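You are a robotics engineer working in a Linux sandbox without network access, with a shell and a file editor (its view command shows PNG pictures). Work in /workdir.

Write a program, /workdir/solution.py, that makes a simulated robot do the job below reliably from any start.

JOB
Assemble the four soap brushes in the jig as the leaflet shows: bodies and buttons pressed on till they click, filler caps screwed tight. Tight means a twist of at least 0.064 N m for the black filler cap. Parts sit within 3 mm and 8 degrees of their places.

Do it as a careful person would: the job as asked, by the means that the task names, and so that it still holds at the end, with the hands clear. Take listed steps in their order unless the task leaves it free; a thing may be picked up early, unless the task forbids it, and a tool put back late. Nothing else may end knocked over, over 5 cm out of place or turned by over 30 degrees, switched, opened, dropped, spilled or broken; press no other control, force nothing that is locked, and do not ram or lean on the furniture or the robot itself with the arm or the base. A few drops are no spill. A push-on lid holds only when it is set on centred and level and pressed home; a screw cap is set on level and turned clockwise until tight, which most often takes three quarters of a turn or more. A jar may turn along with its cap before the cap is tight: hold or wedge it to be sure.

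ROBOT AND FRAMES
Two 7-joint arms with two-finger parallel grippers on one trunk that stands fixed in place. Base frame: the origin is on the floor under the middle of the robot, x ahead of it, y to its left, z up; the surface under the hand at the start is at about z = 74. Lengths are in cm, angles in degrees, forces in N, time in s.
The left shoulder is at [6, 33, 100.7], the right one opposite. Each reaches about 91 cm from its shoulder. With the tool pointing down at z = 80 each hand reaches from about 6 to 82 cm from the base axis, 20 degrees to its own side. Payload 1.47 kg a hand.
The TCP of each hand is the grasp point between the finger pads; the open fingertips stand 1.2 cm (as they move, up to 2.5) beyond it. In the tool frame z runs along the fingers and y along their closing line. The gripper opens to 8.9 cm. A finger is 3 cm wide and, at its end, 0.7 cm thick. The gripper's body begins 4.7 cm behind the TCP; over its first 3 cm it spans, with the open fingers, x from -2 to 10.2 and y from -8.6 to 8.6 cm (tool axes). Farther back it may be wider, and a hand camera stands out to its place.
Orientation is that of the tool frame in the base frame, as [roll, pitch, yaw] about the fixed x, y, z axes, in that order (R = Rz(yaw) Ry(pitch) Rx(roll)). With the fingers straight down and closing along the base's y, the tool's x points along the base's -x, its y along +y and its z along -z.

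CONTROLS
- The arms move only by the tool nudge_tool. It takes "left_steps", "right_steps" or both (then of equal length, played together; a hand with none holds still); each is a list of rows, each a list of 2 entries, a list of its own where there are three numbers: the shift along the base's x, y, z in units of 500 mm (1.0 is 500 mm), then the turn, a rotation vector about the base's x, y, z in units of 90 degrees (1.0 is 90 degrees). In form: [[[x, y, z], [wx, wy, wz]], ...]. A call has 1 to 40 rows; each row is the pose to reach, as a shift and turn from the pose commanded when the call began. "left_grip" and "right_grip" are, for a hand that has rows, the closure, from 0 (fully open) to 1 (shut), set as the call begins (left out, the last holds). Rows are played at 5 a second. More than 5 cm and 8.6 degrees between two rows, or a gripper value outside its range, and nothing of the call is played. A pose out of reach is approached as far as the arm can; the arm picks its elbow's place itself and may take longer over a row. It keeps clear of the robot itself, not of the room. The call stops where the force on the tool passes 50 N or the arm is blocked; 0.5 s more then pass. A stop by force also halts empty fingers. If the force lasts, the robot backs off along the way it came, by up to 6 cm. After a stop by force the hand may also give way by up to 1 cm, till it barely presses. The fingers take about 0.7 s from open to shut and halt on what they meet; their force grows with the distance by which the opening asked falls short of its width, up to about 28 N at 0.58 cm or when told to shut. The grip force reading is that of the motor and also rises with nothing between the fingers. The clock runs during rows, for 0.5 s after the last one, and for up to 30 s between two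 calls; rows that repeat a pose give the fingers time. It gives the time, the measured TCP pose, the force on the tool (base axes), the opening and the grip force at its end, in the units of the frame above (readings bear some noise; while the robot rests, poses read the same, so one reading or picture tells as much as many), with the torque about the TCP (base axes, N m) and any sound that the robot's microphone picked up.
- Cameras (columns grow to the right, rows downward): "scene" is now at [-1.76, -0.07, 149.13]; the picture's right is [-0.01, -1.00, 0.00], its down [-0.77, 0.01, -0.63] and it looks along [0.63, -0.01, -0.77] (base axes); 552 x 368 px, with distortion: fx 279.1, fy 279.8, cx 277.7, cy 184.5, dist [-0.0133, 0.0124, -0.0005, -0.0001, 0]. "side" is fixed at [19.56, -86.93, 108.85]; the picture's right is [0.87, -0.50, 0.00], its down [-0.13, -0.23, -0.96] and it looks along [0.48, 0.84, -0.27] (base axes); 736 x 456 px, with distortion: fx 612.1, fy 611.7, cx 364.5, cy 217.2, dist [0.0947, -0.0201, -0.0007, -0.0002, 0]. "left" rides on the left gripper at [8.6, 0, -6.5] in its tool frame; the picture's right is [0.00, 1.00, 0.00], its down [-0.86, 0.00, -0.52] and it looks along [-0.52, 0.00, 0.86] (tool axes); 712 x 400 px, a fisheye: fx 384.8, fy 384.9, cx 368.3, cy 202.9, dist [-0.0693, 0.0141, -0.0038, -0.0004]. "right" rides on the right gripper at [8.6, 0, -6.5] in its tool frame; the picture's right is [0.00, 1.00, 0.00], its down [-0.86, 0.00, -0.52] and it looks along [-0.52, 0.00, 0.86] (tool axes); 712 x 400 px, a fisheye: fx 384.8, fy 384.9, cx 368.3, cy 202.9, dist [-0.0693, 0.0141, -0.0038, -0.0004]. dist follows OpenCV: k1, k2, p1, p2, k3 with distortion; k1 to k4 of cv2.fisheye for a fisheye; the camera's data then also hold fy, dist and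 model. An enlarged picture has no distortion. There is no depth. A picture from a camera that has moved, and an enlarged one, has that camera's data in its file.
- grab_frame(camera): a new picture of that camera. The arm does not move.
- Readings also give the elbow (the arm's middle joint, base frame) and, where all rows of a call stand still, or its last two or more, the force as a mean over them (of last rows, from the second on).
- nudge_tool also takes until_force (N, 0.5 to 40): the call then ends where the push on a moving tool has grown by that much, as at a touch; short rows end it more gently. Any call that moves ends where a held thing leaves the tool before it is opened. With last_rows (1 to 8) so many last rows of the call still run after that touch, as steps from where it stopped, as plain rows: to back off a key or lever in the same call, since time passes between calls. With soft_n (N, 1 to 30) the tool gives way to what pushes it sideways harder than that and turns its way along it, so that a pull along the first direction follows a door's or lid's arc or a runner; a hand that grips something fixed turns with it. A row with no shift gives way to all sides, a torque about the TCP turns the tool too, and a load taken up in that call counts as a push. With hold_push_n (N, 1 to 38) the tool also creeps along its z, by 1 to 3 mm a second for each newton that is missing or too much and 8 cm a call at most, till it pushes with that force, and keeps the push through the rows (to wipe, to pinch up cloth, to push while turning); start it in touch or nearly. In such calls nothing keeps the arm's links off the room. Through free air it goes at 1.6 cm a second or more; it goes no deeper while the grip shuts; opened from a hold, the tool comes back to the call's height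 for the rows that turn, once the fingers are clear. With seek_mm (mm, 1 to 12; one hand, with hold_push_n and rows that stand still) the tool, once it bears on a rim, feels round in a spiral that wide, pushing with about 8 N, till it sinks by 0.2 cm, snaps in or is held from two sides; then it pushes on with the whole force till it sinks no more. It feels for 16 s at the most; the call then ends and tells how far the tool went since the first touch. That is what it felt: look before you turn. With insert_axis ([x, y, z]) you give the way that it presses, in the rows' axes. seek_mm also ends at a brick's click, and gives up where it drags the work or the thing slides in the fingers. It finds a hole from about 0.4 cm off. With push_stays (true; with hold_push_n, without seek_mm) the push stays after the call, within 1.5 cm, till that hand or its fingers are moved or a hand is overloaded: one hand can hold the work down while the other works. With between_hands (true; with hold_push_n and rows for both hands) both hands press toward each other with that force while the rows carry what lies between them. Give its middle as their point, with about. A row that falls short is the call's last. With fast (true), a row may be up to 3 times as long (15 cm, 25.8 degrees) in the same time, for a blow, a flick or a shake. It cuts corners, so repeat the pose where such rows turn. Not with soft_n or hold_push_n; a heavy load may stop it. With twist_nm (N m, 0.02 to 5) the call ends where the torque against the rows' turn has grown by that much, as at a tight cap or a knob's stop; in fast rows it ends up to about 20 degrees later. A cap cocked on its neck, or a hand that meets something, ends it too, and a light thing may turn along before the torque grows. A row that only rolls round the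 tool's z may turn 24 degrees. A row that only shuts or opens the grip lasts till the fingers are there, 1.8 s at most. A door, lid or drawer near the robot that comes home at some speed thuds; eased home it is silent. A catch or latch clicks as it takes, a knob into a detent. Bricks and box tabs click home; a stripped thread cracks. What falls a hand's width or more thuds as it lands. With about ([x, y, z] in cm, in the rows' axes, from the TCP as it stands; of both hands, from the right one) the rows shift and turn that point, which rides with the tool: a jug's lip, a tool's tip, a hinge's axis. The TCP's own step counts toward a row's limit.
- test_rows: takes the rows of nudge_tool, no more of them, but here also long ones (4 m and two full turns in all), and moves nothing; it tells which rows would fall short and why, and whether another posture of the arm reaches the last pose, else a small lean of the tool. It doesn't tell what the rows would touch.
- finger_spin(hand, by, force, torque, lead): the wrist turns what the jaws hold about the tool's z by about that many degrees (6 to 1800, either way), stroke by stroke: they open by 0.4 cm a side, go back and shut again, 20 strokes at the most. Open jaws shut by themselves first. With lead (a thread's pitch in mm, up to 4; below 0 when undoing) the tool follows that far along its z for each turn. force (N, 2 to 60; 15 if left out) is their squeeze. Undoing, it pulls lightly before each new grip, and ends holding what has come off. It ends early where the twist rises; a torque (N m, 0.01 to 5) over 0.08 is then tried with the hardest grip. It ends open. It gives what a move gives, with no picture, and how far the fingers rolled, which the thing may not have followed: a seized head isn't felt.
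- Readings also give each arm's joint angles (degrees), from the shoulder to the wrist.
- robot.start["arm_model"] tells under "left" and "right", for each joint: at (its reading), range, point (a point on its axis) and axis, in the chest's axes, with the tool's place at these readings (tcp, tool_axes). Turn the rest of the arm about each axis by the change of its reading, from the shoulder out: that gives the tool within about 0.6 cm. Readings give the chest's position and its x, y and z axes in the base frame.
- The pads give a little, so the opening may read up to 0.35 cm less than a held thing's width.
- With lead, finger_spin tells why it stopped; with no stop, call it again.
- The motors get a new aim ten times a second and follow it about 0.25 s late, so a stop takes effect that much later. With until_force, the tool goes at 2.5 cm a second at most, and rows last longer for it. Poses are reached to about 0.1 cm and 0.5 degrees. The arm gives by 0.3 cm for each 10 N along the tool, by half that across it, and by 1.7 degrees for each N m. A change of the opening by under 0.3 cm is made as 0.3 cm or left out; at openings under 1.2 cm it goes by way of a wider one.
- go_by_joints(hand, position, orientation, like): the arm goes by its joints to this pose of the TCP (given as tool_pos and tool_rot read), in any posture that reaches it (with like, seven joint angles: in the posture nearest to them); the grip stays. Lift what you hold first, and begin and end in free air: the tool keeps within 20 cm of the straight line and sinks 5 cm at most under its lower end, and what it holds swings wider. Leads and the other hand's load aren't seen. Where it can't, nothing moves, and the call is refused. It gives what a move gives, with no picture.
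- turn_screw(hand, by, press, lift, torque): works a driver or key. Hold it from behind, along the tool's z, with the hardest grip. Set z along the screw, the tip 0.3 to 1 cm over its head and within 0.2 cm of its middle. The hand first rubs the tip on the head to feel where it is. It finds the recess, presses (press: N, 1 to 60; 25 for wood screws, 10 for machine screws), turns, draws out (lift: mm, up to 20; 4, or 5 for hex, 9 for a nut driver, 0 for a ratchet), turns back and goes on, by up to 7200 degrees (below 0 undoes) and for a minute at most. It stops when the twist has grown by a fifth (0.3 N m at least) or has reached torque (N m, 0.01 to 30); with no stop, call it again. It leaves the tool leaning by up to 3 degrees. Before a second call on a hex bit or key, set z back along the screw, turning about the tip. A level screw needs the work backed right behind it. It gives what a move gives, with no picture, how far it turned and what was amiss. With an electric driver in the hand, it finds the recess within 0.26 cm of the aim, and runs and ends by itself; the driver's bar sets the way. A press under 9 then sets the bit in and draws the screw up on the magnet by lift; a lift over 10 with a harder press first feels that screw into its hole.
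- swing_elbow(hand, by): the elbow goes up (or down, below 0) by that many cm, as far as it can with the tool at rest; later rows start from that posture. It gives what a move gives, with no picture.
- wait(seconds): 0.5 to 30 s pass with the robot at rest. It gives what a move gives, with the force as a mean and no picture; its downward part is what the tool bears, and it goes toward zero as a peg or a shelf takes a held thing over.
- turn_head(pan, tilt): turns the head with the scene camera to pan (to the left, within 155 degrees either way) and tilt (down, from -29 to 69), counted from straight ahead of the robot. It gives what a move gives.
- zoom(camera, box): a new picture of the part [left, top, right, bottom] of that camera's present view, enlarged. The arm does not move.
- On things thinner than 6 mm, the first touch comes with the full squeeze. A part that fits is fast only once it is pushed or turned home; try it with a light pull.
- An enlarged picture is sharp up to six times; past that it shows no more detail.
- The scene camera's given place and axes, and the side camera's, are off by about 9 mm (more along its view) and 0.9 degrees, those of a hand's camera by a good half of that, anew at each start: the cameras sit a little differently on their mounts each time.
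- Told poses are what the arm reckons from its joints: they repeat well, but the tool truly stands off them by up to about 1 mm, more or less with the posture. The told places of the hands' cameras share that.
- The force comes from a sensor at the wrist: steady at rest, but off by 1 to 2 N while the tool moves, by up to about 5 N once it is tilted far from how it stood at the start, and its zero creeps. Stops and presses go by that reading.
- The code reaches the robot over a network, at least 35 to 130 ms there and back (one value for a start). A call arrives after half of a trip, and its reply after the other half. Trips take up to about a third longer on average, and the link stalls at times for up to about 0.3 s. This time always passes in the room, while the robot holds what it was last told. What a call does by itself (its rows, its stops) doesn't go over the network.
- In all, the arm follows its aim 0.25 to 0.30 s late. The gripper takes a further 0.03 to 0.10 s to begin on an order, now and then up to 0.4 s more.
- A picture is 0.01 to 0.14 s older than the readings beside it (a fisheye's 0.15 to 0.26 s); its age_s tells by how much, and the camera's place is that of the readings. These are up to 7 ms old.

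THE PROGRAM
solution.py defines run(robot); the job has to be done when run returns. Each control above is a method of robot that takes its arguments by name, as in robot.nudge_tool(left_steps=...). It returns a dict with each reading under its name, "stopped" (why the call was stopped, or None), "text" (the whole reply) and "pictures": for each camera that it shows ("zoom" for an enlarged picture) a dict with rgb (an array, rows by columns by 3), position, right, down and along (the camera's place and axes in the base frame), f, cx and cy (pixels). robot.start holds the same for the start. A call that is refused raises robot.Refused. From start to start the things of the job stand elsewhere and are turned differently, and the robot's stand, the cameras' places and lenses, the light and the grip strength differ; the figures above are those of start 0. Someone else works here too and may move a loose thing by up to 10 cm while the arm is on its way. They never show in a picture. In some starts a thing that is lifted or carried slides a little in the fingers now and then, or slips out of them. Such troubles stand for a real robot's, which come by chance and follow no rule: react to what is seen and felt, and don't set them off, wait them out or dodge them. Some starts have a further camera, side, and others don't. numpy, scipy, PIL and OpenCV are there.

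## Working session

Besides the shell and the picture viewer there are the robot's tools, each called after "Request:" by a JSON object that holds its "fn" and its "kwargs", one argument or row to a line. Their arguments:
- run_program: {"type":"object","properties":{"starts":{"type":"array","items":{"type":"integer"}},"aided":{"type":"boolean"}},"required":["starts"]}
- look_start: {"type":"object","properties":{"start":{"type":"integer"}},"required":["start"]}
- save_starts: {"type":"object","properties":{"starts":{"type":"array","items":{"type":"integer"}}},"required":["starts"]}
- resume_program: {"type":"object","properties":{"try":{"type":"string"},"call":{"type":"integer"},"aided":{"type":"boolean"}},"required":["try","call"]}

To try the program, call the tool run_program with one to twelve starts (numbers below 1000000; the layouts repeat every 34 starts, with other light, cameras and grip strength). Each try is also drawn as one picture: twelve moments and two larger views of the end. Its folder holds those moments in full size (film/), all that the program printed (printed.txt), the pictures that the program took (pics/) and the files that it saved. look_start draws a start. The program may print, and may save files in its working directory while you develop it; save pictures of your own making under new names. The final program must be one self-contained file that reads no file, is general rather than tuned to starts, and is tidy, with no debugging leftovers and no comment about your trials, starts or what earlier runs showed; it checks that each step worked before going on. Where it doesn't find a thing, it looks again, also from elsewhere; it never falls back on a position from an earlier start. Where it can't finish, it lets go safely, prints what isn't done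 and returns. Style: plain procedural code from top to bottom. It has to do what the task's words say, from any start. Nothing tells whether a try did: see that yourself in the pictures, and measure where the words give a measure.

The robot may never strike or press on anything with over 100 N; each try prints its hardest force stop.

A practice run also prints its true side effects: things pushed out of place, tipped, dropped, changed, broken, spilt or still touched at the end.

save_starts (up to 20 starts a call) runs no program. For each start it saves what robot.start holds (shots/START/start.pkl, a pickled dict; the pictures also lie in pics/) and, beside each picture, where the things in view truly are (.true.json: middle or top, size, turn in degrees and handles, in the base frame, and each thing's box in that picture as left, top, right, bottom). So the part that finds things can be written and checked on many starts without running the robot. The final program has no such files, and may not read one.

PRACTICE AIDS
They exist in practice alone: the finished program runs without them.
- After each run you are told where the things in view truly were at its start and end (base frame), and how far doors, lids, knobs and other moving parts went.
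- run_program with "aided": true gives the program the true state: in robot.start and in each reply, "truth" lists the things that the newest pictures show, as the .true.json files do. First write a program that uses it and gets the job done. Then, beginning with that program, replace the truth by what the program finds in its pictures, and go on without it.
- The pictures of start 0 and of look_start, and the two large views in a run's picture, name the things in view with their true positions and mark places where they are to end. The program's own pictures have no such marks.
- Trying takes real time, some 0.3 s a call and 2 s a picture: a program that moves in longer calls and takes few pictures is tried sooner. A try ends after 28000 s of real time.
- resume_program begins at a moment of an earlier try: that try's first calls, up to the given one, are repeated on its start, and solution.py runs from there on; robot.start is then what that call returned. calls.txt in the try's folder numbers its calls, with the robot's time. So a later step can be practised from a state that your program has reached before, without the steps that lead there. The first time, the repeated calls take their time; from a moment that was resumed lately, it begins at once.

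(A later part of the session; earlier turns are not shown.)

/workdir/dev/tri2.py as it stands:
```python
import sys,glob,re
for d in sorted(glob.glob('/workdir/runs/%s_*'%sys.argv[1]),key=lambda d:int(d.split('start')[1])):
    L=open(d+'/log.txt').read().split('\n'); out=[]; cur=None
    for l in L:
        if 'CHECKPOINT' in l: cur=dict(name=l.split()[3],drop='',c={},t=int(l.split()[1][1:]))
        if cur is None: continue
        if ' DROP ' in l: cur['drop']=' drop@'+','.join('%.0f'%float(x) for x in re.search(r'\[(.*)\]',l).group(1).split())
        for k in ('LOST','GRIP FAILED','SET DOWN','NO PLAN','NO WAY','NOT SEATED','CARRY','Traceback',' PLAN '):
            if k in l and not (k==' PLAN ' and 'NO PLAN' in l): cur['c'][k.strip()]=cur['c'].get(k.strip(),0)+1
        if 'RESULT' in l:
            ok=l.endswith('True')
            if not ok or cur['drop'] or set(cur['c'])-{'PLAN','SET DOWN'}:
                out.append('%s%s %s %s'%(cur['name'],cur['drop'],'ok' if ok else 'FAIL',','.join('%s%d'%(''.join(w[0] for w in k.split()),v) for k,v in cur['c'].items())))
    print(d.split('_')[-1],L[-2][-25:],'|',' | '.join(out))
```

Request:
{"fn": "run_program", "kwargs": {
  "starts": [34,36,37,38,39,41,43,45,46,49,51,55],
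  "aided": true
}}

```text
start 34: the program ran to its end; ended at 2466 s after 1356 calls; force stops 0; side effects: none; picture: runs/022_start34/film.png
truly, at the start (base frame, cm): green bristle pad middle [73.7, -34.1, 76.2], turned -24.0 degrees; pump plunger middle [50.6, -16.6, 75.2], turned 159.0 degrees; blue bristle pad middle [78.1, -19.2, 76.2], turned 55.0 degrees; pump plunger middle [45.1, -34.1, 75.2], turned 147.0 degrees; pink bristle pad middle [77.1, -44.0, 75.8], turned -80.0 degrees; pump plunger middle [66.7, -21.4, 76.1], turned -47.0 degrees; yellow bristle pad middle [73.5, -25.8, 76.2], turned -90.0 degrees; pump plunger middle [51.1, -38.7, 75.2], turned 87.0 degrees; green brush body middle [56.2, 31.4, 76.3], turned 92.0 degrees; orange button middle [53.5, -21.0, 74.6], turned -102.0 degrees; black filler cap middle [58.0, -20.0, 75.6], turned -90.0 degrees; blue brush body middle [66.3, 18.7, 76.3], turned -90.0 degrees; orange button middle [63.7, -30.6, 75.5], turned -78.0 degrees; black filler cap middle [45.6, -24.2, 74.7], turned -16.0 degrees; pink brush body middle [66.3, 36.7, 76.3], turned -90.0 degrees; orange button middle [63.4, -22.3, 75.5], turned 5.0 degrees
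truly, at the end (base frame, cm): green bristle pad middle [61.1, 9.6, 77.4], turned 90.0 degrees; pump plunger middle [61.1, -3.6, 79.8], turned 148.0 degrees; blue bristle pad middle [61.3, 2.9, 77.4], turned 90.0 degrees; pump plunger middle [61.3, 2.9, 79.9], turned 175.0 degrees; pink bristle pad middle [61.1, -3.6, 77.4], turned -91.0 degrees; pump plunger middle [60.8, -15.6, 75.5], turned -82.0 degrees; yellow bristle pad middle [61.3, -10.3, 77.4], turned -90.0 degrees; pump plunger middle [61.1, 9.6, 79.9], turned 136.0 degrees; green brush body middle [66.4, 9.5, 79.6], turned -91.0 degrees; orange button middle [57.1, -7.6, 76.7], turned -75.0 degrees; black filler cap middle [65.6, -7.9, 76.8], turned 100.0 degrees; blue brush body middle [66.6, 2.8, 79.6], turned -91.0 degrees; orange button middle [61.2, 2.9, 80.9], turned -58.0 degrees; black filler cap middle [72.3, 9.3, 81.0], turned 79.0 degrees; pink brush body middle [66.5, -3.7, 79.6], turned -91.0 degrees; orange button middle [61.1, 9.6, 80.9], turned 25.0 degrees
Not done: the yellow brush, from its plunger on.

start 36: the program ran to its end; ended at 1640 s after 1028 calls; force stops 0; side effects: none; picture: runs/022_start36/film.png
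truly, at the start (base frame, cm): green bristle pad middle [75.7, -34.4, 76.2], turned 162.0 degrees; pump plunger middle [63.6, -33.8, 76.1], turned -139.0 degrees; blue bristle pad middle [82.2, 6.4, 75.3], turned -45.0 degrees; pump plunger middle [70.3, -17.7, 76.1], turned -66.0 degrees; pink bristle pad middle [79.9, -25.9, 75.8], turned -27.0 degrees; pump plunger middle [59.1, -17.2, 76.1], turned 147.0 degrees; yellow bristle pad middle [79.5, -43.3, 75.8], turned -179.0 degrees; pump plunger middle [58.3, -41.8, 76.1], turned 155.0 degrees; green brush body middle [66.3, 30.7, 76.3], turned -90.0 degrees; orange button middle [38.2, -26.9, 74.6], turned -180.0 degrees; black filler cap middle [44.5, -19.3, 74.7], turned 90.0 degrees; blue brush body middle [66.3, 18.7, 76.3], turned -90.0 degrees; orange button middle [52.6, -17.3, 74.6], turned -105.0 degrees; black filler cap middle [62.5, -21.8, 75.6], turned -60.0 degrees; pink brush body middle [59.0, 40.2, 76.3], turned 98.0 degrees; orange button middle [62.4, -27.2, 75.5], turned 91.0 degrees
truly, at the end (base frame, cm): green bristle pad middle [61.2, 9.5, 77.4], turned -92.0 degrees; pump plunger middle [61.3, 9.5, 79.9], turned -92.0 degrees; blue bristle pad middle [61.1, 3.0, 77.4], turned -91.0 degrees; pump plunger middle [61.1, 3.0, 79.9], turned -48.0 degrees; pink bristle pad middle [61.2, -3.8, 77.4], turned 91.0 degrees; pump plunger middle [61.3, -3.8, 79.9], turned 169.0 degrees; yellow bristle pad middle [61.2, -10.2, 77.4], turned -90.0 degrees; pump plunger middle [61.2, -10.1, 79.9], turned 177.0 degrees; green brush body middle [66.6, 9.5, 79.6], turned -91.0 degrees; orange button middle [38.2, -26.9, 74.6], turned -180.0 degrees; black filler cap middle [72.4, 9.4, 81.0],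 turned -169.0 degrees; blue brush body middle [66.5, 2.9, 79.6], turned -91.0 degrees; orange button middle [61.1, 3.0, 80.9], turned -84.0 degrees; black filler cap middle [72.3, 2.8, 81.0], turned -4.0 degrees; pink brush body middle [66.6, -3.8, 79.6], turned -90.0 degrees; orange button middle [61.2, -6.5, 77.2], turned -168.0 degrees
Not done: the pink brush, from its button on.
Not done: the yellow brush, from its button on.

start 37: the program ran to its end; ended at 4898 s after 2594 calls; force stops 1, the hardest at 55 N; side effects: none; picture: runs/022_start37/film.png
truly, at the start (base frame, cm): green bristle pad middle [76.8, -28.8, 75.8], turned -102.0 degrees; pump plunger middle [58.0, 0.0, 75.2], turned 21.0 degrees; blue bristle pad middle [87.9, -4.9, 75.3], turned -46.0 degrees; pump plunger middle [73.6, -13.2, 76.1], turned 119.0 degrees; pink bristle pad middle [77.5, -15.6, 76.2], turned 3.0 degrees; pump plunger middle [50.7, 1.0, 75.2], turned -15.0 degrees; yellow bristle pad middle [84.9, -21.5, 75.8], turned -94.0 degrees; pump plunger middle [67.4, -25.3, 76.1], turned -90.0 degrees; green brush body middle [71.3, 45.7, 76.3], turned -90.0 degrees; orange button middle [67.8, -5.0, 75.5], turned -90.0 degrees; black filler cap middle [58.9, -3.8, 75.2], turned -1.0 degrees; blue brush body middle [71.3, 33.7, 76.3], turned -90.0 degrees; orange button middle [68.9, -12.0, 75.5], turned 26.0 degrees; black filler cap middle [54.2, -7.4, 74.7], turned 35.0 degrees; pink brush body middle [71.3, 51.7, 76.3], turned -90.0 degrees; orange button middle [58.3, -12.8, 74.6], turned 90.0 degrees
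truly, at the end (base frame, cm): green bristle pad middle [44.8, 26.4, 75.7], turned 45.0 degrees; pump plunger middle [66.3, 4.6, 79.9], turned 7.0 degrees; blue bristle pad middle [62.8, 17.4, 78.5], turned -81.0 degrees; pump plunger middle [66.3, 9.0, 79.9], turned 156.0 degrees; pink bristle pad middle [66.1, 10.7, 78.1], turned 101.0 degrees; pump plunger middle [45.2, 26.0, 78.1], turned -33.0 degrees; yellow bristle pad middle [66.3, 4.6, 77.4], turned -90.0 degrees; pump plunger middle [63.5, 17.3, 80.9], turned -39.0 degrees; green brush body middle [48.8, 22.4, 76.9], turned -135.0 degrees; orange button middle [66.3, 4.6, 80.9], turned 101.0 degrees; black filler cap middle [65.8, 6.9, 81.4], turned -26.0 degrees; blue brush body middle [68.5, 18.2, 79.4], turned -81.0 degrees; orange button middle [63.7, 17.4, 81.9], turned 51.0 degrees; black filler cap middle [77.2, 24.4, 78.9], turned 21.0 degrees; pink brush body middle [71.6, 10.0, 80.0], turned -79.0 degrees; orange button middle [45.3, 25.9, 79.1], turned 20.0 degrees
Not done: the green brush, from its cap on.
Not done: the blue brush, from its cap on.
Not done: the pink brush, from its cap on.
Not done: the yellow brush, from its cap on.

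start 38: the program ran to its end; ended at 2020 s after 1137 calls; force stops 0; side effects: none; picture: runs/022_start38/film.png
truly, at the start (base frame, cm): green bristle pad middle [68.5, -16.6, 76.2], turned -90.0 degrees; pump plunger middle [62.5, -5.0, 76.1], turned -90.0 degrees; blue bristle pad middle [77.3, 8.9, 75.3], turned 149.0 degrees; pump plunger middle [59.5, -4.2, 76.1], turned 133.0 degrees; pink bristle pad middle [67.8, -24.4, 76.2], turned 152.0 degrees; pump plunger middle [47.6, -0.9, 75.2], turned -71.0 degrees; yellow bristle pad middle [68.5, -10.8, 76.2], turned -90.0 degrees; pump plunger middle [63.9, -30.9, 75.2], turned 180.0 degrees; green brush body middle [61.4, 45.7, 76.3], turned -90.0 degrees; orange button middle [58.2, -11.5, 75.5], turned 139.0 degrees; black filler cap middle [53.0, -5.0, 75.6], turned -90.0 degrees; blue brush body middle [61.4, 33.7, 76.3], turned -90.0 degrees; orange button middle [48.8, -16.4, 75.1], turned 54.0 degrees; black filler cap middle [42.9, -11.9, 74.7], turned 179.0 degrees; pink brush body middle [61.4, 51.7, 76.3], turned -90.0 degrees; orange button middle [49.0, -7.8, 75.2], turned -76.0 degrees
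truly, at the end (base frame, cm): green bristle pad middle [56.2, 24.5, 77.4], turned -91.0 degrees; pump plunger middle [58.2, 8.4, 77.3], turned -27.0 degrees; blue bristle pad middle [56.2, 17.9, 77.4], turned 89.0 degrees; pump plunger middle [56.3, 4.6, 79.9], turned -71.0 degrees; pink bristle pad middle [56.3, 11.2, 77.4], turned -90.0 degrees; pump plunger middle [56.3, 24.5, 79.9], turned -45.0 degrees; yellow bristle pad middle [56.3, 4.6, 77.4], turned -90.0 degrees; pump plunger middle [56.3, 17.8, 79.9], turned -133.0 degrees; green brush body middle [61.6, 24.4, 79.6], turned -91.0 degrees; orange button middle [54.9, 8.2, 77.2], turned 170.0 degrees; black filler cap middle [67.4, 24.3, 81.0], turned -20.0 degrees; blue brush body middle [61.6, 17.8, 79.6], turned -91.0 degrees; orange button middle [48.9, -16.4, 75.1], turned 56.0 degrees; black filler cap middle [42.9, -11.9, 74.7], turned 179.0 degrees; pink brush body middle [61.6, 11.2, 79.6], turned -90.0 degrees; orange button middle [56.2, 17.9, 80.9], turned -91.0 degrees
Not done: the pink brush, from its plunger on.
Not done: the yellow brush, from its button on.

start 39: the program ran to its end; ended at 2397 s after 1409 calls; force stops 0; side effects: none; picture: runs/022_start39/film.png
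truly, at the start (base frame, cm): green bristle pad middle [73.5, -26.6, 76.2], turned -90.0 degrees; pump plunger middle [67.3, -23.6, 76.1], turned -152.0 degrees; blue bristle pad middle [76.6, -13.3, 76.2], turned 87.0 degrees; pump plunger middle [65.1, -18.4, 76.1], turned -67.0 degrees; pink bristle pad middle [76.8, -33.1, 76.2], turned -143.0 degrees; pump plunger middle [67.5, -26.6, 76.1], turned -90.0 degrees; yellow bristle pad middle [73.5, -20.8, 76.2], turned -90.0 degrees; pump plunger middle [64.3, -39.0, 75.2], turned 129.0 degrees; green brush body middle [66.3, 35.7, 76.3], turned -90.0 degrees; orange button middle [63.0, -13.1, 75.5], turned 46.0 degrees; black filler cap middle [55.1, -15.1, 75.6], turned -148.0 degrees; blue brush body middle [66.3, 23.7, 76.3], turned -90.0 degrees; orange button middle [61.8, -27.1, 75.5], turned 109.0 degrees; black filler cap middle [62.7, -22.6, 75.6], turned 22.0 degrees; pink brush body middle [57.9, 44.9, 76.3], turned 90.0 degrees; orange button middle [48.3, -21.5, 74.6], turned -72.0 degrees
truly, at the end (base frame, cm): green bristle pad middle [61.2, 14.6, 77.4], turned -91.0 degrees; pump plunger middle [61.2, 1.4, 79.8], turned -127.0 degrees; blue bristle pad middle [61.2, 7.9, 77.4], turned 89.0 degrees; pump plunger middle [61.3, 14.6, 79.9], turned -37.0 degrees; pink bristle pad middle [61.1, 1.4, 77.4], turned -90.0 degrees; pump plunger middle [61.3, 8.0, 79.9], turned -104.0 degrees; yellow bristle pad middle [61.1, -5.4, 77.4], turned -90.0 degrees; pump plunger middle [61.2, -5.4, 79.9], turned -156.0 degrees; green brush body middle [66.6, 14.5, 79.6], turned -91.0 degrees; orange button middle [61.1, -5.4, 80.9], turned -64.0 degrees; black filler cap middle [72.4, 14.3, 81.0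], turned -80.0 degrees; blue brush body middle [66.6, 7.9, 79.6], turned -91.0 degrees; orange button middle [61.2, 7.9, 80.9], turned 114.0 degrees; black filler cap middle [72.3, 1.3, 81.0], turned 103.0 degrees; pink brush body middle [66.5, 1.3, 79.6], turned -90.0 degrees; orange button middle [61.2, 14.6, 80.9], turned -34.0 degrees
Not done: the yellow brush, from its cap on.

start 41: the program ran to its end; ended at 2538 s after 1529 calls; force stops 0; side effects: none; picture: runs/022_start41/film.png
truly, at the start (base frame, cm): green bristle pad middle [79.7, -33.3, 75.7], turned -44.0 degrees; pump plunger middle [70.0, -7.9, 76.1], turned 43.0 degrees; blue bristle pad middle [82.0, 5.1, 75.3], turned -108.0 degrees; pump plunger middle [63.6, -23.9, 76.1], turned -177.0 degrees; pink bristle pad middle [75.5, -23.2, 76.2], turned 26.0 degrees; pump plunger middle [70.1, -11.5, 76.1], turned 172.0 degrees; yellow bristle pad middle [73.2, -16.8, 76.2], turned -173.0 degrees; pump plunger middle [54.1, -32.0, 75.2], turned -109.0 degrees; green brush body middle [66.3, 40.7, 76.3], turned -90.0 degrees; orange button middle [56.2, -11.5, 75.5], turned -1.0 degrees; black filler cap middle [52.8, -7.3, 74.7], turned -114.0 degrees; blue brush body middle [62.9, 28.8, 76.3], turned 99.0 degrees; orange button middle [62.8, -15.8, 75.5], turned -90.0 degrees; black filler cap middle [58.1, -20.1, 75.6], turned 15.0 degrees; pink brush body middle [61.7, 47.2, 76.3], turned -99.0 degrees; orange button middle [51.0, -12.7, 74.6], turned -126.0 degrees
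truly, at the end (base frame, cm): green bristle pad middle [61.2, 19.5, 77.4], turned 89.0 degrees; pump plunger middle [61.3, 19.5, 79.9], turned 64.0 degrees; blue bristle pad middle [61.0, 12.9, 77.4], turned -92.0 degrees; pump plunger middle [61.2, 6.3, 79.9], turned 21.0 degrees; pink bristle pad middle [61.1, 6.3, 77.4], turned 89.0 degrees; pump plunger middle [61.2, -0.3, 79.9], turned -83.0 degrees; yellow bristle pad middle [61.1, -0.3, 77.4], turned 89.0 degrees; pump plunger middle [61.1, 12.9, 79.9], turned -63.0 degrees; green brush body middle [66.6, 19.4, 79.6], turned -91.0 degrees; orange button middle [61.2, 19.5, 80.9], turned 133.0 degrees; black filler cap middle [72.4, 19.3, 81.0], turned -89.0 degrees; blue brush body middle [66.3, 12.8, 79.6], turned -91.0 degrees; orange button middle [61.1, 6.3, 80.9], turned -82.0 degrees; black filler cap middle [72.2, 12.7, 81.0], turned 65.0 degrees; pink brush body middle [66.4, 6.2, 79.6], turned -91.0 degrees; orange button middle [61.0, 12.9, 80.9], turned -99.0 degrees

start 43: the program ran to its end; ended at 1948 s after 1191 calls; force stops 0; side effects: none; picture: runs/022_start43/film.png
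truly, at the start (base frame, cm): green bristle pad middle [68.5, -31.6, 76.2], turned -90.0 degrees; pump plunger middle [61.7, -33.6, 76.1], turned 101.0 degrees; blue bristle pad middle [76.1, 4.6, 75.3], turned 55.0 degrees; pump plunger middle [48.9, -34.8, 75.2], turned -9.0 degrees; pink bristle pad middle [67.3, -36.3, 76.2], turned 85.0 degrees; pump plunger middle [62.3, -17.3, 76.1], turned -152.0 degrees; yellow bristle pad middle [68.5, -25.8, 76.2], turned -90.0 degrees; pump plunger middle [45.2, -39.1, 75.2], turned -81.0 degrees; green brush body middle [65.5, 30.8, 76.3], turned -92.0 degrees; orange button middle [57.8, -20.0, 75.5], turned -90.0 degrees; black filler cap middle [56.2, -24.9, 75.6], turned -145.0 degrees; blue brush body middle [61.4, 18.7, 76.3], turned -90.0 degrees; orange button middle [51.2, -25.8, 75.5], turned -35.0 degrees; black filler cap middle [40.5, -21.4, 74.7], turned 80.0 degrees; pink brush body middle [61.4, 36.7, 76.3], turned -90.0 degrees; orange button middle [56.9, -30.2, 75.5], turned -66.0 degrees
truly, at the end (base frame, cm): green bristle pad middle [56.2, 9.5, 77.4], turned -91.0 degrees; pump plunger middle [56.3, -10.3, 79.9], turned 68.0 degrees; blue bristle pad middle [56.2, 2.9, 77.4], turned 89.0 degrees; pump plunger middle [56.3, -3.8, 79.9], turned 72.0 degrees; pink bristle pad middle [56.3, -3.8, 77.4], turned 90.0 degrees; pump plunger middle [56.3, 9.5, 79.9], turned -127.0 degrees; yellow bristle pad middle [56.2, -10.3, 77.4], turned -91.0 degrees; pump plunger middle [56.3, 2.9, 79.9], turned -47.0 degrees; green brush body middle [61.5, 9.5, 79.6], turned -91.0 degrees; orange button middle [56.2, -10.3, 80.9], turned 169.0 degrees; black filler cap middle [67.4, 9.4, 81.0], turned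 -71.0 degrees; blue brush body middle [61.6, 2.8, 79.6], turned -91.0 degrees; orange button middle [56.2, 9.5, 80.9], turned -2.0 degrees; black filler cap middle [67.4, 2.7, 81.0], turned 141.0 degrees; pink brush body middle [61.6, -3.8, 79.6], turned -90.0 degrees; orange button middle [56.3, -3.8, 80.9], turned -67.0 degrees
Not done: the pink brush, from its cap on.

start 45: the program ran to its end; ended at 2016 s after 1206 calls; force stops 0; side effects: none; picture: runs/022_start45/film.png
truly, at the start (base frame, cm): green bristle pad middle [75.2, -26.8, 76.2], turned 3.0 degrees; pump plunger middle [62.8, -28.7, 76.1], turned 69.0 degrees; blue bristle pad middle [80.6, -6.0, 75.8], turned -99.0 degrees; pump plunger middle [58.4, -30.1, 76.1], turned -85.0 degrees; pink bristle pad middle [79.6, -34.0, 75.9], turned -99.0 degrees; pump plunger middle [65.0, -22.4, 76.1], turned -2.0 degrees; yellow bristle pad middle [76.3, -20.3, 76.2], turned 9.0 degrees; pump plunger middle [42.5, -34.2, 75.2], turned -161.0 degrees; green brush body middle [66.3, 35.7, 76.3], turned -90.0 degrees; orange button middle [41.3, -17.1, 74.6], turned -6.0 degrees; black filler cap middle [55.4, -16.0, 75.6], turned 153.0 degrees; blue brush body middle [66.3, 23.7, 76.3], turned -90.0 degrees; orange button middle [62.7, -13.7, 75.5], turned 18.0 degrees; black filler cap middle [59.8, -20.9, 75.6], turned 125.0 degrees; pink brush body middle [66.3, 41.7, 76.3], turned -90.0 degrees; orange button middle [58.8, -26.6, 75.5], turned 105.0 degrees
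truly, at the end (base frame, cm): green bristle pad middle [61.2, 14.6, 77.4], turned -90.0 degrees; pump plunger middle [58.6, -1.7, 76.7], turned -110.0 degrees; blue bristle pad middle [61.3, 8.0, 77.4], turned -91.0 degrees; pump plunger middle [61.3, 8.0, 79.9], turned -104.0 degrees; pink bristle pad middle [61.1, 1.4, 77.4], turned -90.0 degrees; pump plunger middle [61.3, 14.6, 79.9], turned 38.0 degrees; yellow bristle pad middle [61.3, -5.3, 77.4], turned 91.0 degrees; pump plunger middle [61.2, 1.4, 79.9], turned -130.0 degrees; green brush body middle [66.6, 14.5, 79.6], turned -91.0 degrees; orange button middle [61.2, 14.6, 80.9], turned 30.0 degrees; black filler cap middle [72.4, 14.4, 81.0], turned -136.0 degrees; blue brush body middle [66.6, 7.9, 79.6], turned -91.0 degrees; orange button middle [58.2, 11.2, 76.7], turned 45.0 degrees; black filler cap middle [72.4, 7.8, 81.0], turned -161.0 degrees; pink brush body middle [66.5, 1.3, 79.6], turned -91.0 degrees; orange button middle [61.2, 8.0, 80.9], turned 135.0 degrees
Not done: the yellow brush, from its plunger on.

start 46: the program ran to its end; ended at 2618 s after 1551 calls; force stops 0; side effects: none; picture: runs/022_start46/film.png
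truly, at the start (base frame, cm): green bristle pad middle [84.6, -28.6, 75.8], turned 34.0 degrees; pump plunger middle [64.5, -20.0, 76.1], turned -148.0 degrees; blue bristle pad middle [86.8, -2.3, 75.3], turned 63.0 degrees; pump plunger middle [69.5, -6.1, 76.1], turned -35.0 degrees; pink bristle pad middle [76.8, -25.9, 76.2], turned 95.0 degrees; pump plunger middle [72.9, -13.9, 76.1], turned 47.0 degrees; yellow bristle pad middle [83.1, -20.0, 76.2], turned -25.0 degrees; pump plunger middle [55.8, -31.7, 75.2], turned -34.0 degrees; green brush body middle [71.3, 45.7, 76.3], turned -90.0 degrees; orange button middle [44.5, -13.9, 74.6], turned 33.0 degrees; black filler cap middle [61.6, -9.4, 75.6], turned 138.0 degrees; blue brush body middle [71.3, 33.7, 76.3], turned -90.0 degrees; orange button middle [68.2, -15.6, 75.5], turned -139.0 degrees; black filler cap middle [49.7, -3.2, 74.7], turned -20.0 degrees; pink brush body middle [71.3, 51.7, 76.3], turned -90.0 degrees; orange button middle [58.4, -15.2, 74.6], turned -73.0 degrees
truly, at the end (base frame, cm): green bristle pad middle [66.2, 24.5, 77.4], turned 89.0 degrees; pump plunger middle [66.2, 4.7, 79.9], turned -162.0 degrees; blue bristle pad middle [66.1, 17.9, 77.4], turned 88.0 degrees; pump plunger middle [66.2, 24.4, 79.9], turned -14.0 degrees; pink bristle pad middle [66.3, 11.3, 77.4], turned -91.0 degrees; pump plunger middle [66.2, 17.9, 79.9], turned 81.0 degrees; yellow bristle pad middle [66.2, 4.7, 77.4], turned 89.0 degrees; pump plunger middle [66.2, 11.2, 79.9], turned -14.0 degrees; green brush body middle [71.6, 24.4, 79.6], turned -91.0 degrees; orange button middle [66.2, 24.5, 80.9], turned 45.0 degrees; black filler cap middle [77.4, 24.3, 81.0], turned -136.0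 degrees; blue brush body middle [71.4, 17.8, 79.6], turned -91.0 degrees; orange button middle [66.1, 17.9, 80.9], turned -122.0 degrees; black filler cap middle [77.4, 4.5, 81.0], turned 155.0 degrees; pink brush body middle [71.6, 11.2, 79.6], turned -91.0 degrees; orange button middle [66.2, 11.3, 80.9], turned -165.0 degrees

start 49: the program ran to its end; ended at 5250 s after 2474 calls; force stops 0; side effects: sb piston on the floor; picture: runs/022_start49/film.png
truly, at the start (base frame, cm): green bristle pad middle [73.5, -31.6, 76.2], turned -90.0 degrees; pump plunger middle [55.2, -36.1, 76.1], turned 35.0 degrees; blue bristle pad middle [81.1, -18.7, 75.3], turned -154.0 degrees; pump plunger middle [64.1, -18.5, 76.1], turned -88.0 degrees; pink bristle pad middle [77.5, -37.6, 76.2], turned -54.0 degrees; pump plunger middle [65.5, -33.7, 76.1], turned -125.0 degrees; yellow bristle pad middle [73.5, -25.8, 76.2], turned -90.0 degrees; pump plunger middle [64.8, -38.9, 76.1], turned 112.0 degrees; green brush body middle [66.3, 30.7, 76.3], turned -90.0 degrees; orange button middle [46.4, -21.8, 74.6], turned -27.0 degrees; black filler cap middle [60.0, -18.0, 75.6], turned 123.0 degrees; blue brush body middle [66.3, 18.7, 76.3], turned -90.0 degrees; orange button middle [47.1, -28.2, 74.6], turned -44.0 degrees; black filler cap middle [61.1, -24.6, 75.6], turned -25.0 degrees; pink brush body middle [61.7, 38.7, 76.3], turned -79.0 degrees; orange button middle [52.4, -21.3, 74.6], turned 47.0 degrees
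truly, at the end (base frame, cm): green bristle pad middle [61.2, 9.6, 77.4], turned -91.0 degrees; pump plunger middle [61.1, -3.6, 79.9], turned 63.0 degrees; blue bristle pad middle [61.1, 3.0, 77.4], turned -91.0 degrees; pump plunger middle [61.2, 3.0, 79.9], turned -76.0 degrees; pink bristle pad middle [61.0, -3.6, 77.4], turned -91.0 degrees; pump plunger middle [61.3, 9.6, 79.9], turned -80.0 degrees; yellow bristle pad middle [61.2, -10.5, 77.4], turned -90.0 degrees; pump plunger middle [6.9, -57.3, 0.6], turned -36.0 degrees; green brush body middle [66.5, 9.5, 79.6], turned -91.0 degrees; orange button middle [61.2, 9.6, 80.9], turned -17.0 degrees; black filler cap middle [72.4, 9.4, 81.0], turned -142.0 degrees; blue brush body middle [66.4, 2.9, 79.6], turned -91.0 degrees; orange button middle [61.1, 3.0, 80.9], turned -21.0 degrees; black filler cap middle [38.1, 13.2, 74.7], turned 58.0 degrees; pink brush body middle [66.4, -3.7, 79.6], turned -91.0 degrees; orange button middle [44.4, 0.6, 75.1], turned 73.0 degrees
Not done: the yellow brush, from its plunger on.

start 51: the program ran to its end; ended at 2003 s after 1044 calls; force stops 0; side effects: none; picture: runs/022_start51/film.png
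truly, at the start (base frame, cm): green bristle pad middle [71.9, -33.5, 76.0], turned 3.0 degrees; pump plunger middle [63.9, -13.0, 76.1], turned 105.0 degrees; blue bristle pad middle [75.7, -4.1, 75.7], turned 155.0 degrees; pump plunger middle [59.3, -20.1, 76.1], turned 68.0 degrees; pink bristle pad middle [68.1, -21.9, 76.2], turned 119.0 degrees; pump plunger middle [39.7, -23.5, 75.2], turned 101.0 degrees; yellow bristle pad middle [74.6, -21.7, 75.8], turned -8.0 degrees; pump plunger middle [54.5, -32.4, 76.1], turned -35.0 degrees; green brush body middle [61.4, 40.7, 76.3], turned -90.0 degrees; orange button middle [58.7, -14.8, 75.5], turned 97.0 degrees; black filler cap middle [50.6, -11.7, 75.6], turned -141.0 degrees; blue brush body middle [61.4, 28.7, 76.3], turned -90.0 degrees; orange button middle [48.9, -20.3, 75.1], turned 172.0 degrees; black filler cap middle [54.6, -19.3, 75.6], turned 166.0 degrees; pink brush body middle [61.4, 46.7, 76.3], turned -90.0 degrees; orange button middle [41.9, -8.2, 74.6], turned -4.0 degrees
truly, at the end (base frame, cm): green bristle pad middle [56.2, 19.5, 77.4], turned 89.0 degrees; pump plunger middle [56.3, 19.4, 79.9], turned 123.0 degrees; blue bristle pad middle [56.2, 12.9, 77.4], turned -91.0 degrees; pump plunger middle [55.3, -8.5, 75.5], turned -25.0 degrees; pink bristle pad middle [56.3, 6.3, 77.4], turned -90.0 degrees; pump plunger middle [56.3, 6.3, 79.9], turned 134.0 degrees; yellow bristle pad middle [56.1, -0.5, 77.4], turned 92.0 degrees; pump plunger middle [56.2, 12.9, 79.9], turned 3.0 degrees; green brush body middle [61.6, 19.4, 79.6], turned -91.0 degrees; orange button middle [56.2, 12.9, 80.9], turned -172.0 degrees; black filler cap middle [67.4, 19.3, 81.0], turned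 -68.0 degrees; blue brush body middle [61.5, 12.8, 79.6], turned -91.0 degrees; orange button middle [55.6, 3.1, 77.1], turned 2.0 degrees; black filler cap middle [63.6, 9.1, 76.8], turned 109.0 degrees; pink brush body middle [61.6, 6.2, 79.6], turned -90.0 degrees; orange button middle [56.2, 19.5, 80.9], turned 21.0 degrees
Not done: the yellow brush, from its body on.
Not done: the pink brush, from its button on.

start 55: the program ran to its end; ended at 2143 s after 1336 calls; force stops 0; side effects: none; picture: runs/022_start55/film.png
truly, at the start (base frame, cm): green bristle pad middle [75.0, -26.4, 75.8], turned 25.0 degrees; pump plunger middle [46.5, -13.9, 74.6], turned 88.0 degrees; blue bristle pad middle [76.3, 3.4, 75.3], turned -166.0 degrees; pump plunger middle [62.5, -25.8, 76.1], turned -90.0 degrees; pink bristle pad middle [73.9, -34.3, 76.0], turned 92.0 degrees; pump plunger middle [46.1, -33.7, 75.2], turned 55.0 degrees; yellow bristle pad middle [67.1, -31.9, 76.2], turned -87.0 degrees; pump plunger middle [59.4, -46.2, 75.2], turned 25.0 degrees; green brush body middle [48.7, 26.5, 76.0], turned -175.0 degrees; orange button middle [48.3, -23.8, 74.6], turned 102.0 degrees; black filler cap middle [37.5, -18.6, 74.7], turned 145.0 degrees; blue brush body middle [61.3, 18.7, 76.3], turned -90.0 degrees; orange button middle [52.6, -24.0, 75.5], turned 66.0 degrees; black filler cap middle [56.9, -21.7, 75.6], turned -173.0 degrees; pink brush body middle [61.3, 36.7, 76.3], turned -90.0 degrees; orange button middle [57.8, -31.6, 75.5], turned -90.0 degrees
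truly, at the end (base frame, cm): green bristle pad middle [56.1, 9.6, 77.4], turned 89.0 degrees; pump plunger middle [56.3, -3.6, 79.9], turned 138.0 degrees; blue bristle pad middle [56.2, 3.0, 77.4], turned -91.0 degrees; pump plunger middle [56.2, -10.1, 79.9], turned -33.0 degrees; pink bristle pad middle [56.3, -3.6, 77.4], turned 90.0 degrees; pump plunger middle [56.3, 2.9, 79.9], turned 85.0 degrees; yellow bristle pad middle [56.2, -10.2, 77.4], turned -91.0 degrees; pump plunger middle [56.1, 9.7, 79.9], turned 83.0 degrees; green brush body middle [61.4, 9.5, 79.6], turned -91.0 degrees; orange button middle [56.2, -3.6, 80.9], turned 152.0 degrees; black filler cap middle [67.4, -3.7, 81.0], turned -169.0 degrees; blue brush body middle [61.6, 2.9, 79.6], turned -91.0 degrees; orange button middle [56.2, -10.2, 80.9], turned 36.0 degrees; black filler cap middle [67.2, 9.4, 81.0], turned -94.0 degrees; pink brush body middle [61.6, -3.6, 79.6], turned -91.0 degrees; orange button middle [56.0, 9.6, 80.9], turned -96.0 degrees
```

```bash
cd /workdir; ls; ls runs | tail -15; python dev/tri2.py 022 2>&1 | head -150
```

```text
__pycache__
dev
pics
runs
shots
solution.py
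src
start0
v
021_start5
021_start7
021_start9
022_start34
022_start36
022_start37
022_start38
022_start39
022_start41
022_start43
022_start45
022_start46
022_start49
022_start51
022_start55
start34 56 END real 4796 pics 258 | pad0 drop@4,-10 ok P3,L1,SD1 | pad2 drop@7,-25 ok P3,L1,SD1 | body3 drop@4,11 ok P3,L1,SD1 | body0 drop@3,4 ok P3,SD1,L1 | body2 drop@4,11 ok P3,L1,SD1 | plunger1 drop@-4,-0 ok P2,L1 | plunger3 FAIL NP2 | plunger3 FAIL NP2 | button0 drop@1,-13 ok P2,L1 | button2 drop@-4,-7 ok P3,L1 | cap1 drop@2,-8 ok P2,L1
start36 28 END real 3476 pics 191 | pad2 drop@1,-8 ok P2,L1 | pad0 drop@4,-9 ok P2,L1 | body3 drop@5,14 ok P2,L1 | body0 drop@4,21 ok P2,L1 | body2 ok P2,C1,L1 | plunger1 drop@-3,-17 ok P2,L1 | button0 drop@-1,-7 ok P2,L1 | button2 FAIL NP2 | button3 FAIL NP2 | button2 FAIL NP2 | button3 FAIL NP2 | cap1 drop@4,-13 ok P2,L1
start37 94 END real 8177 pics 637 | pad2 drop@6,-20 ok P3,L1,SD1 | pad3 ok P2,C1,L1 | pad0 drop@-2,2 ok P2,L1 | body3 drop@4,12 ok P3,L1,SD1 | body0 ok P2,C1,L1 | body2 drop@4,15 ok P5,L2,C1,SD2 | plunger1 drop@-5,0 ok P2,L1 | button0 drop@-2,1 ok P2,L1 | button2 drop@-6,-19 ok P3,L1,SD1 | cap0 FAIL P3,C2,SD1,NS1,NP2 | cap1 drop@-0,-9 FAIL P3,L1,SD1,NS1,NP2 | cap2 FAIL NP2,P1 | cap3 FAIL NP2 | cap0 FAIL NP2 | cap1 FAIL NP2 | cap2 FAIL NP2 | cap3 FAIL NP2,P2
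start38 37 END real 4112 pics 225 | pad0 drop@0,-0 ok P2,L1 | pad2 drop@0,-13 ok P4,L1,SD1,NS1 | body3 drop@4,9 ok P3,L1,SD1 | body0 drop@5,26 ok P3,L1 | body2 drop@4,19 ok P2,L1 | plunger1 drop@1,-8 ok P2,L1 | plunger2 FAIL NP2 | plunger2 FAIL NP2 | button0 drop@-1,-5 ok P2,L1 | button3 FAIL NP2 | button3 FAIL NP2 | cap1 drop@4,-16 ok P2,L1
start39 09 END real 4862 pics 253 | pad0 drop@-2,4 ok P3,L1,SD1 | pad2 drop@2,-14 ok P3,L1,SD1 | body3 drop@4,9 ok P3,L1,SD1 | body0 drop@3,15 ok P2,L1 | body2 drop@2,26 ok P2,L1 | plunger1 drop@-1,-13 ok P2,L1 | button0 drop@-3,6 ok P2,L1 | button2 drop@-4,-12 ok P4,L1,SD2 | cap1 drop@4,-3 ok P2,L1 | cap3 FAIL NP2 | cap3 FAIL NP2
start41 29 END real 5166 pics 243 | pad2 drop@8,-21 ok P2,L1 | pad0 drop@1,3 ok P3,L1,SD1 | body3 drop@4,12 ok P4,L2,C2,SD1 | body0 drop@4,22 ok P2,L1 | body2 drop@3,13 ok P3,L1,SD1 | plunger1 drop@-1,-14 ok P2,L1 | button0 drop@-4,-5 ok P2,L1 | button2 drop@-1,-16 ok P2,L1 | cap1 drop@-3,-8 ok P2,L1
start43 91 END real 3994 pics 201 | pad0 drop@-1,2 ok P2,L1 | pad2 drop@-4,-4 ok P2,L1 | body3 drop@5,18 ok P3,L2,C1 | body0 drop@6,23 ok P2,L1 | body2 drop@4,18 ok P2,L1 | plunger1 drop@1,-15 ok P2,L1 | button0 drop@-2,1 ok P2,L1 | button2 drop@-3,-7 ok P3,L1,SD1 | cap1 drop@10,-1 ok P2,L1 | cap2 FAIL NP2 | cap2 FAIL NP2
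start45 06 END real 4247 pics 205 | pad0 drop@2,1 ok P4,L1,NP1,SD2 | pad2 drop@-2,-6 ok P2,L1 | body3 drop@5,16 ok P2,L1 | body0 drop@5,26 ok P2,L1 | body2 drop@4,12 ok P3,L1,SD1 | plunger1 drop@-2,-7 ok P2,L1 | plunger3 FAIL NP2 | plunger3 FAIL NP2 | button0 drop@-3,7 ok P2,L1 | button2 drop@-5,-15 ok P2,L1 | cap1 drop@-1,-5 ok P2,L1
start46 51 END real 5257 pics 230 | pad2 drop@-1,-10 ok P3,L1,SD1 | pad0 drop@-5,9 ok P3,SD1,L1 | body1 ok P2,C1,L1 | body3 drop@5,19 ok P2,L1 | body0 drop@4,21 ok P2,L1 | body2 drop@5,30 ok P2,L1 | plunger1 drop@-3,-14 ok P2,L1 | button0 drop@-9,0 ok P2,L1 | button2 drop@-2,-14 ok P2,L1 | cap1 drop@-3,-7 ok P2,L1
start49 74 END real 8386 pics 767 | pad0 drop@1,-3 ok P2,L1 | pad2 drop@4,-16 ok P3,L1,SD1 | body3 drop@7,2 ok P2,L1 | body0 drop@3,15 ok P2,L1 | body2 drop@3,5 ok P4,L1,SD2 | plunger1 drop@-3,-2 ok P2,L1 | plunger3 FAIL NP2 | plunger3 FAIL NP2 | button0 drop@-5,0 ok P2,L1 | button2 drop@-6,-13 ok P2,L1 | cap1 drop@9,-2 ok P2,L1
start51 44 END real 4156 pics 204 | pad2 drop@2,-13 ok P3,L1,SD1 | pad0 drop@0,-2 ok P3,L1,SD1 | body3 drop@4,9 FAIL P1,L1,NP2 | body0 drop@4,21 ok P2,L1 | body2 drop@4,19 ok P2,L1 | body3 FAIL NP2 | plunger1 drop@0,-15 ok P2,L1 | button0 drop@-3,7 ok P2,L1 | button2 drop@1,-8 FAIL P1,L1,NP2 | button2 FAIL NP2 | cap1 drop@8,1 ok P2,L1
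start55 36 END real 4412 pics 225 | pad0 drop@-0,6 ok P2,L1 | pad2 drop@6,-18 ok P2,L1 | body3 drop@4,9 ok P3,L1,SD1 | body0 drop@-1,20 ok P2,L1 | body2 drop@4,22 ok P2,L1 | plunger1 drop@-2,-3 ok P2,L1 | button0 drop@-3,-1 ok P2,L1 | button2 drop@-4,-8 ok P2,L1 | cap1 drop@9,-19 ok P2,L1
```

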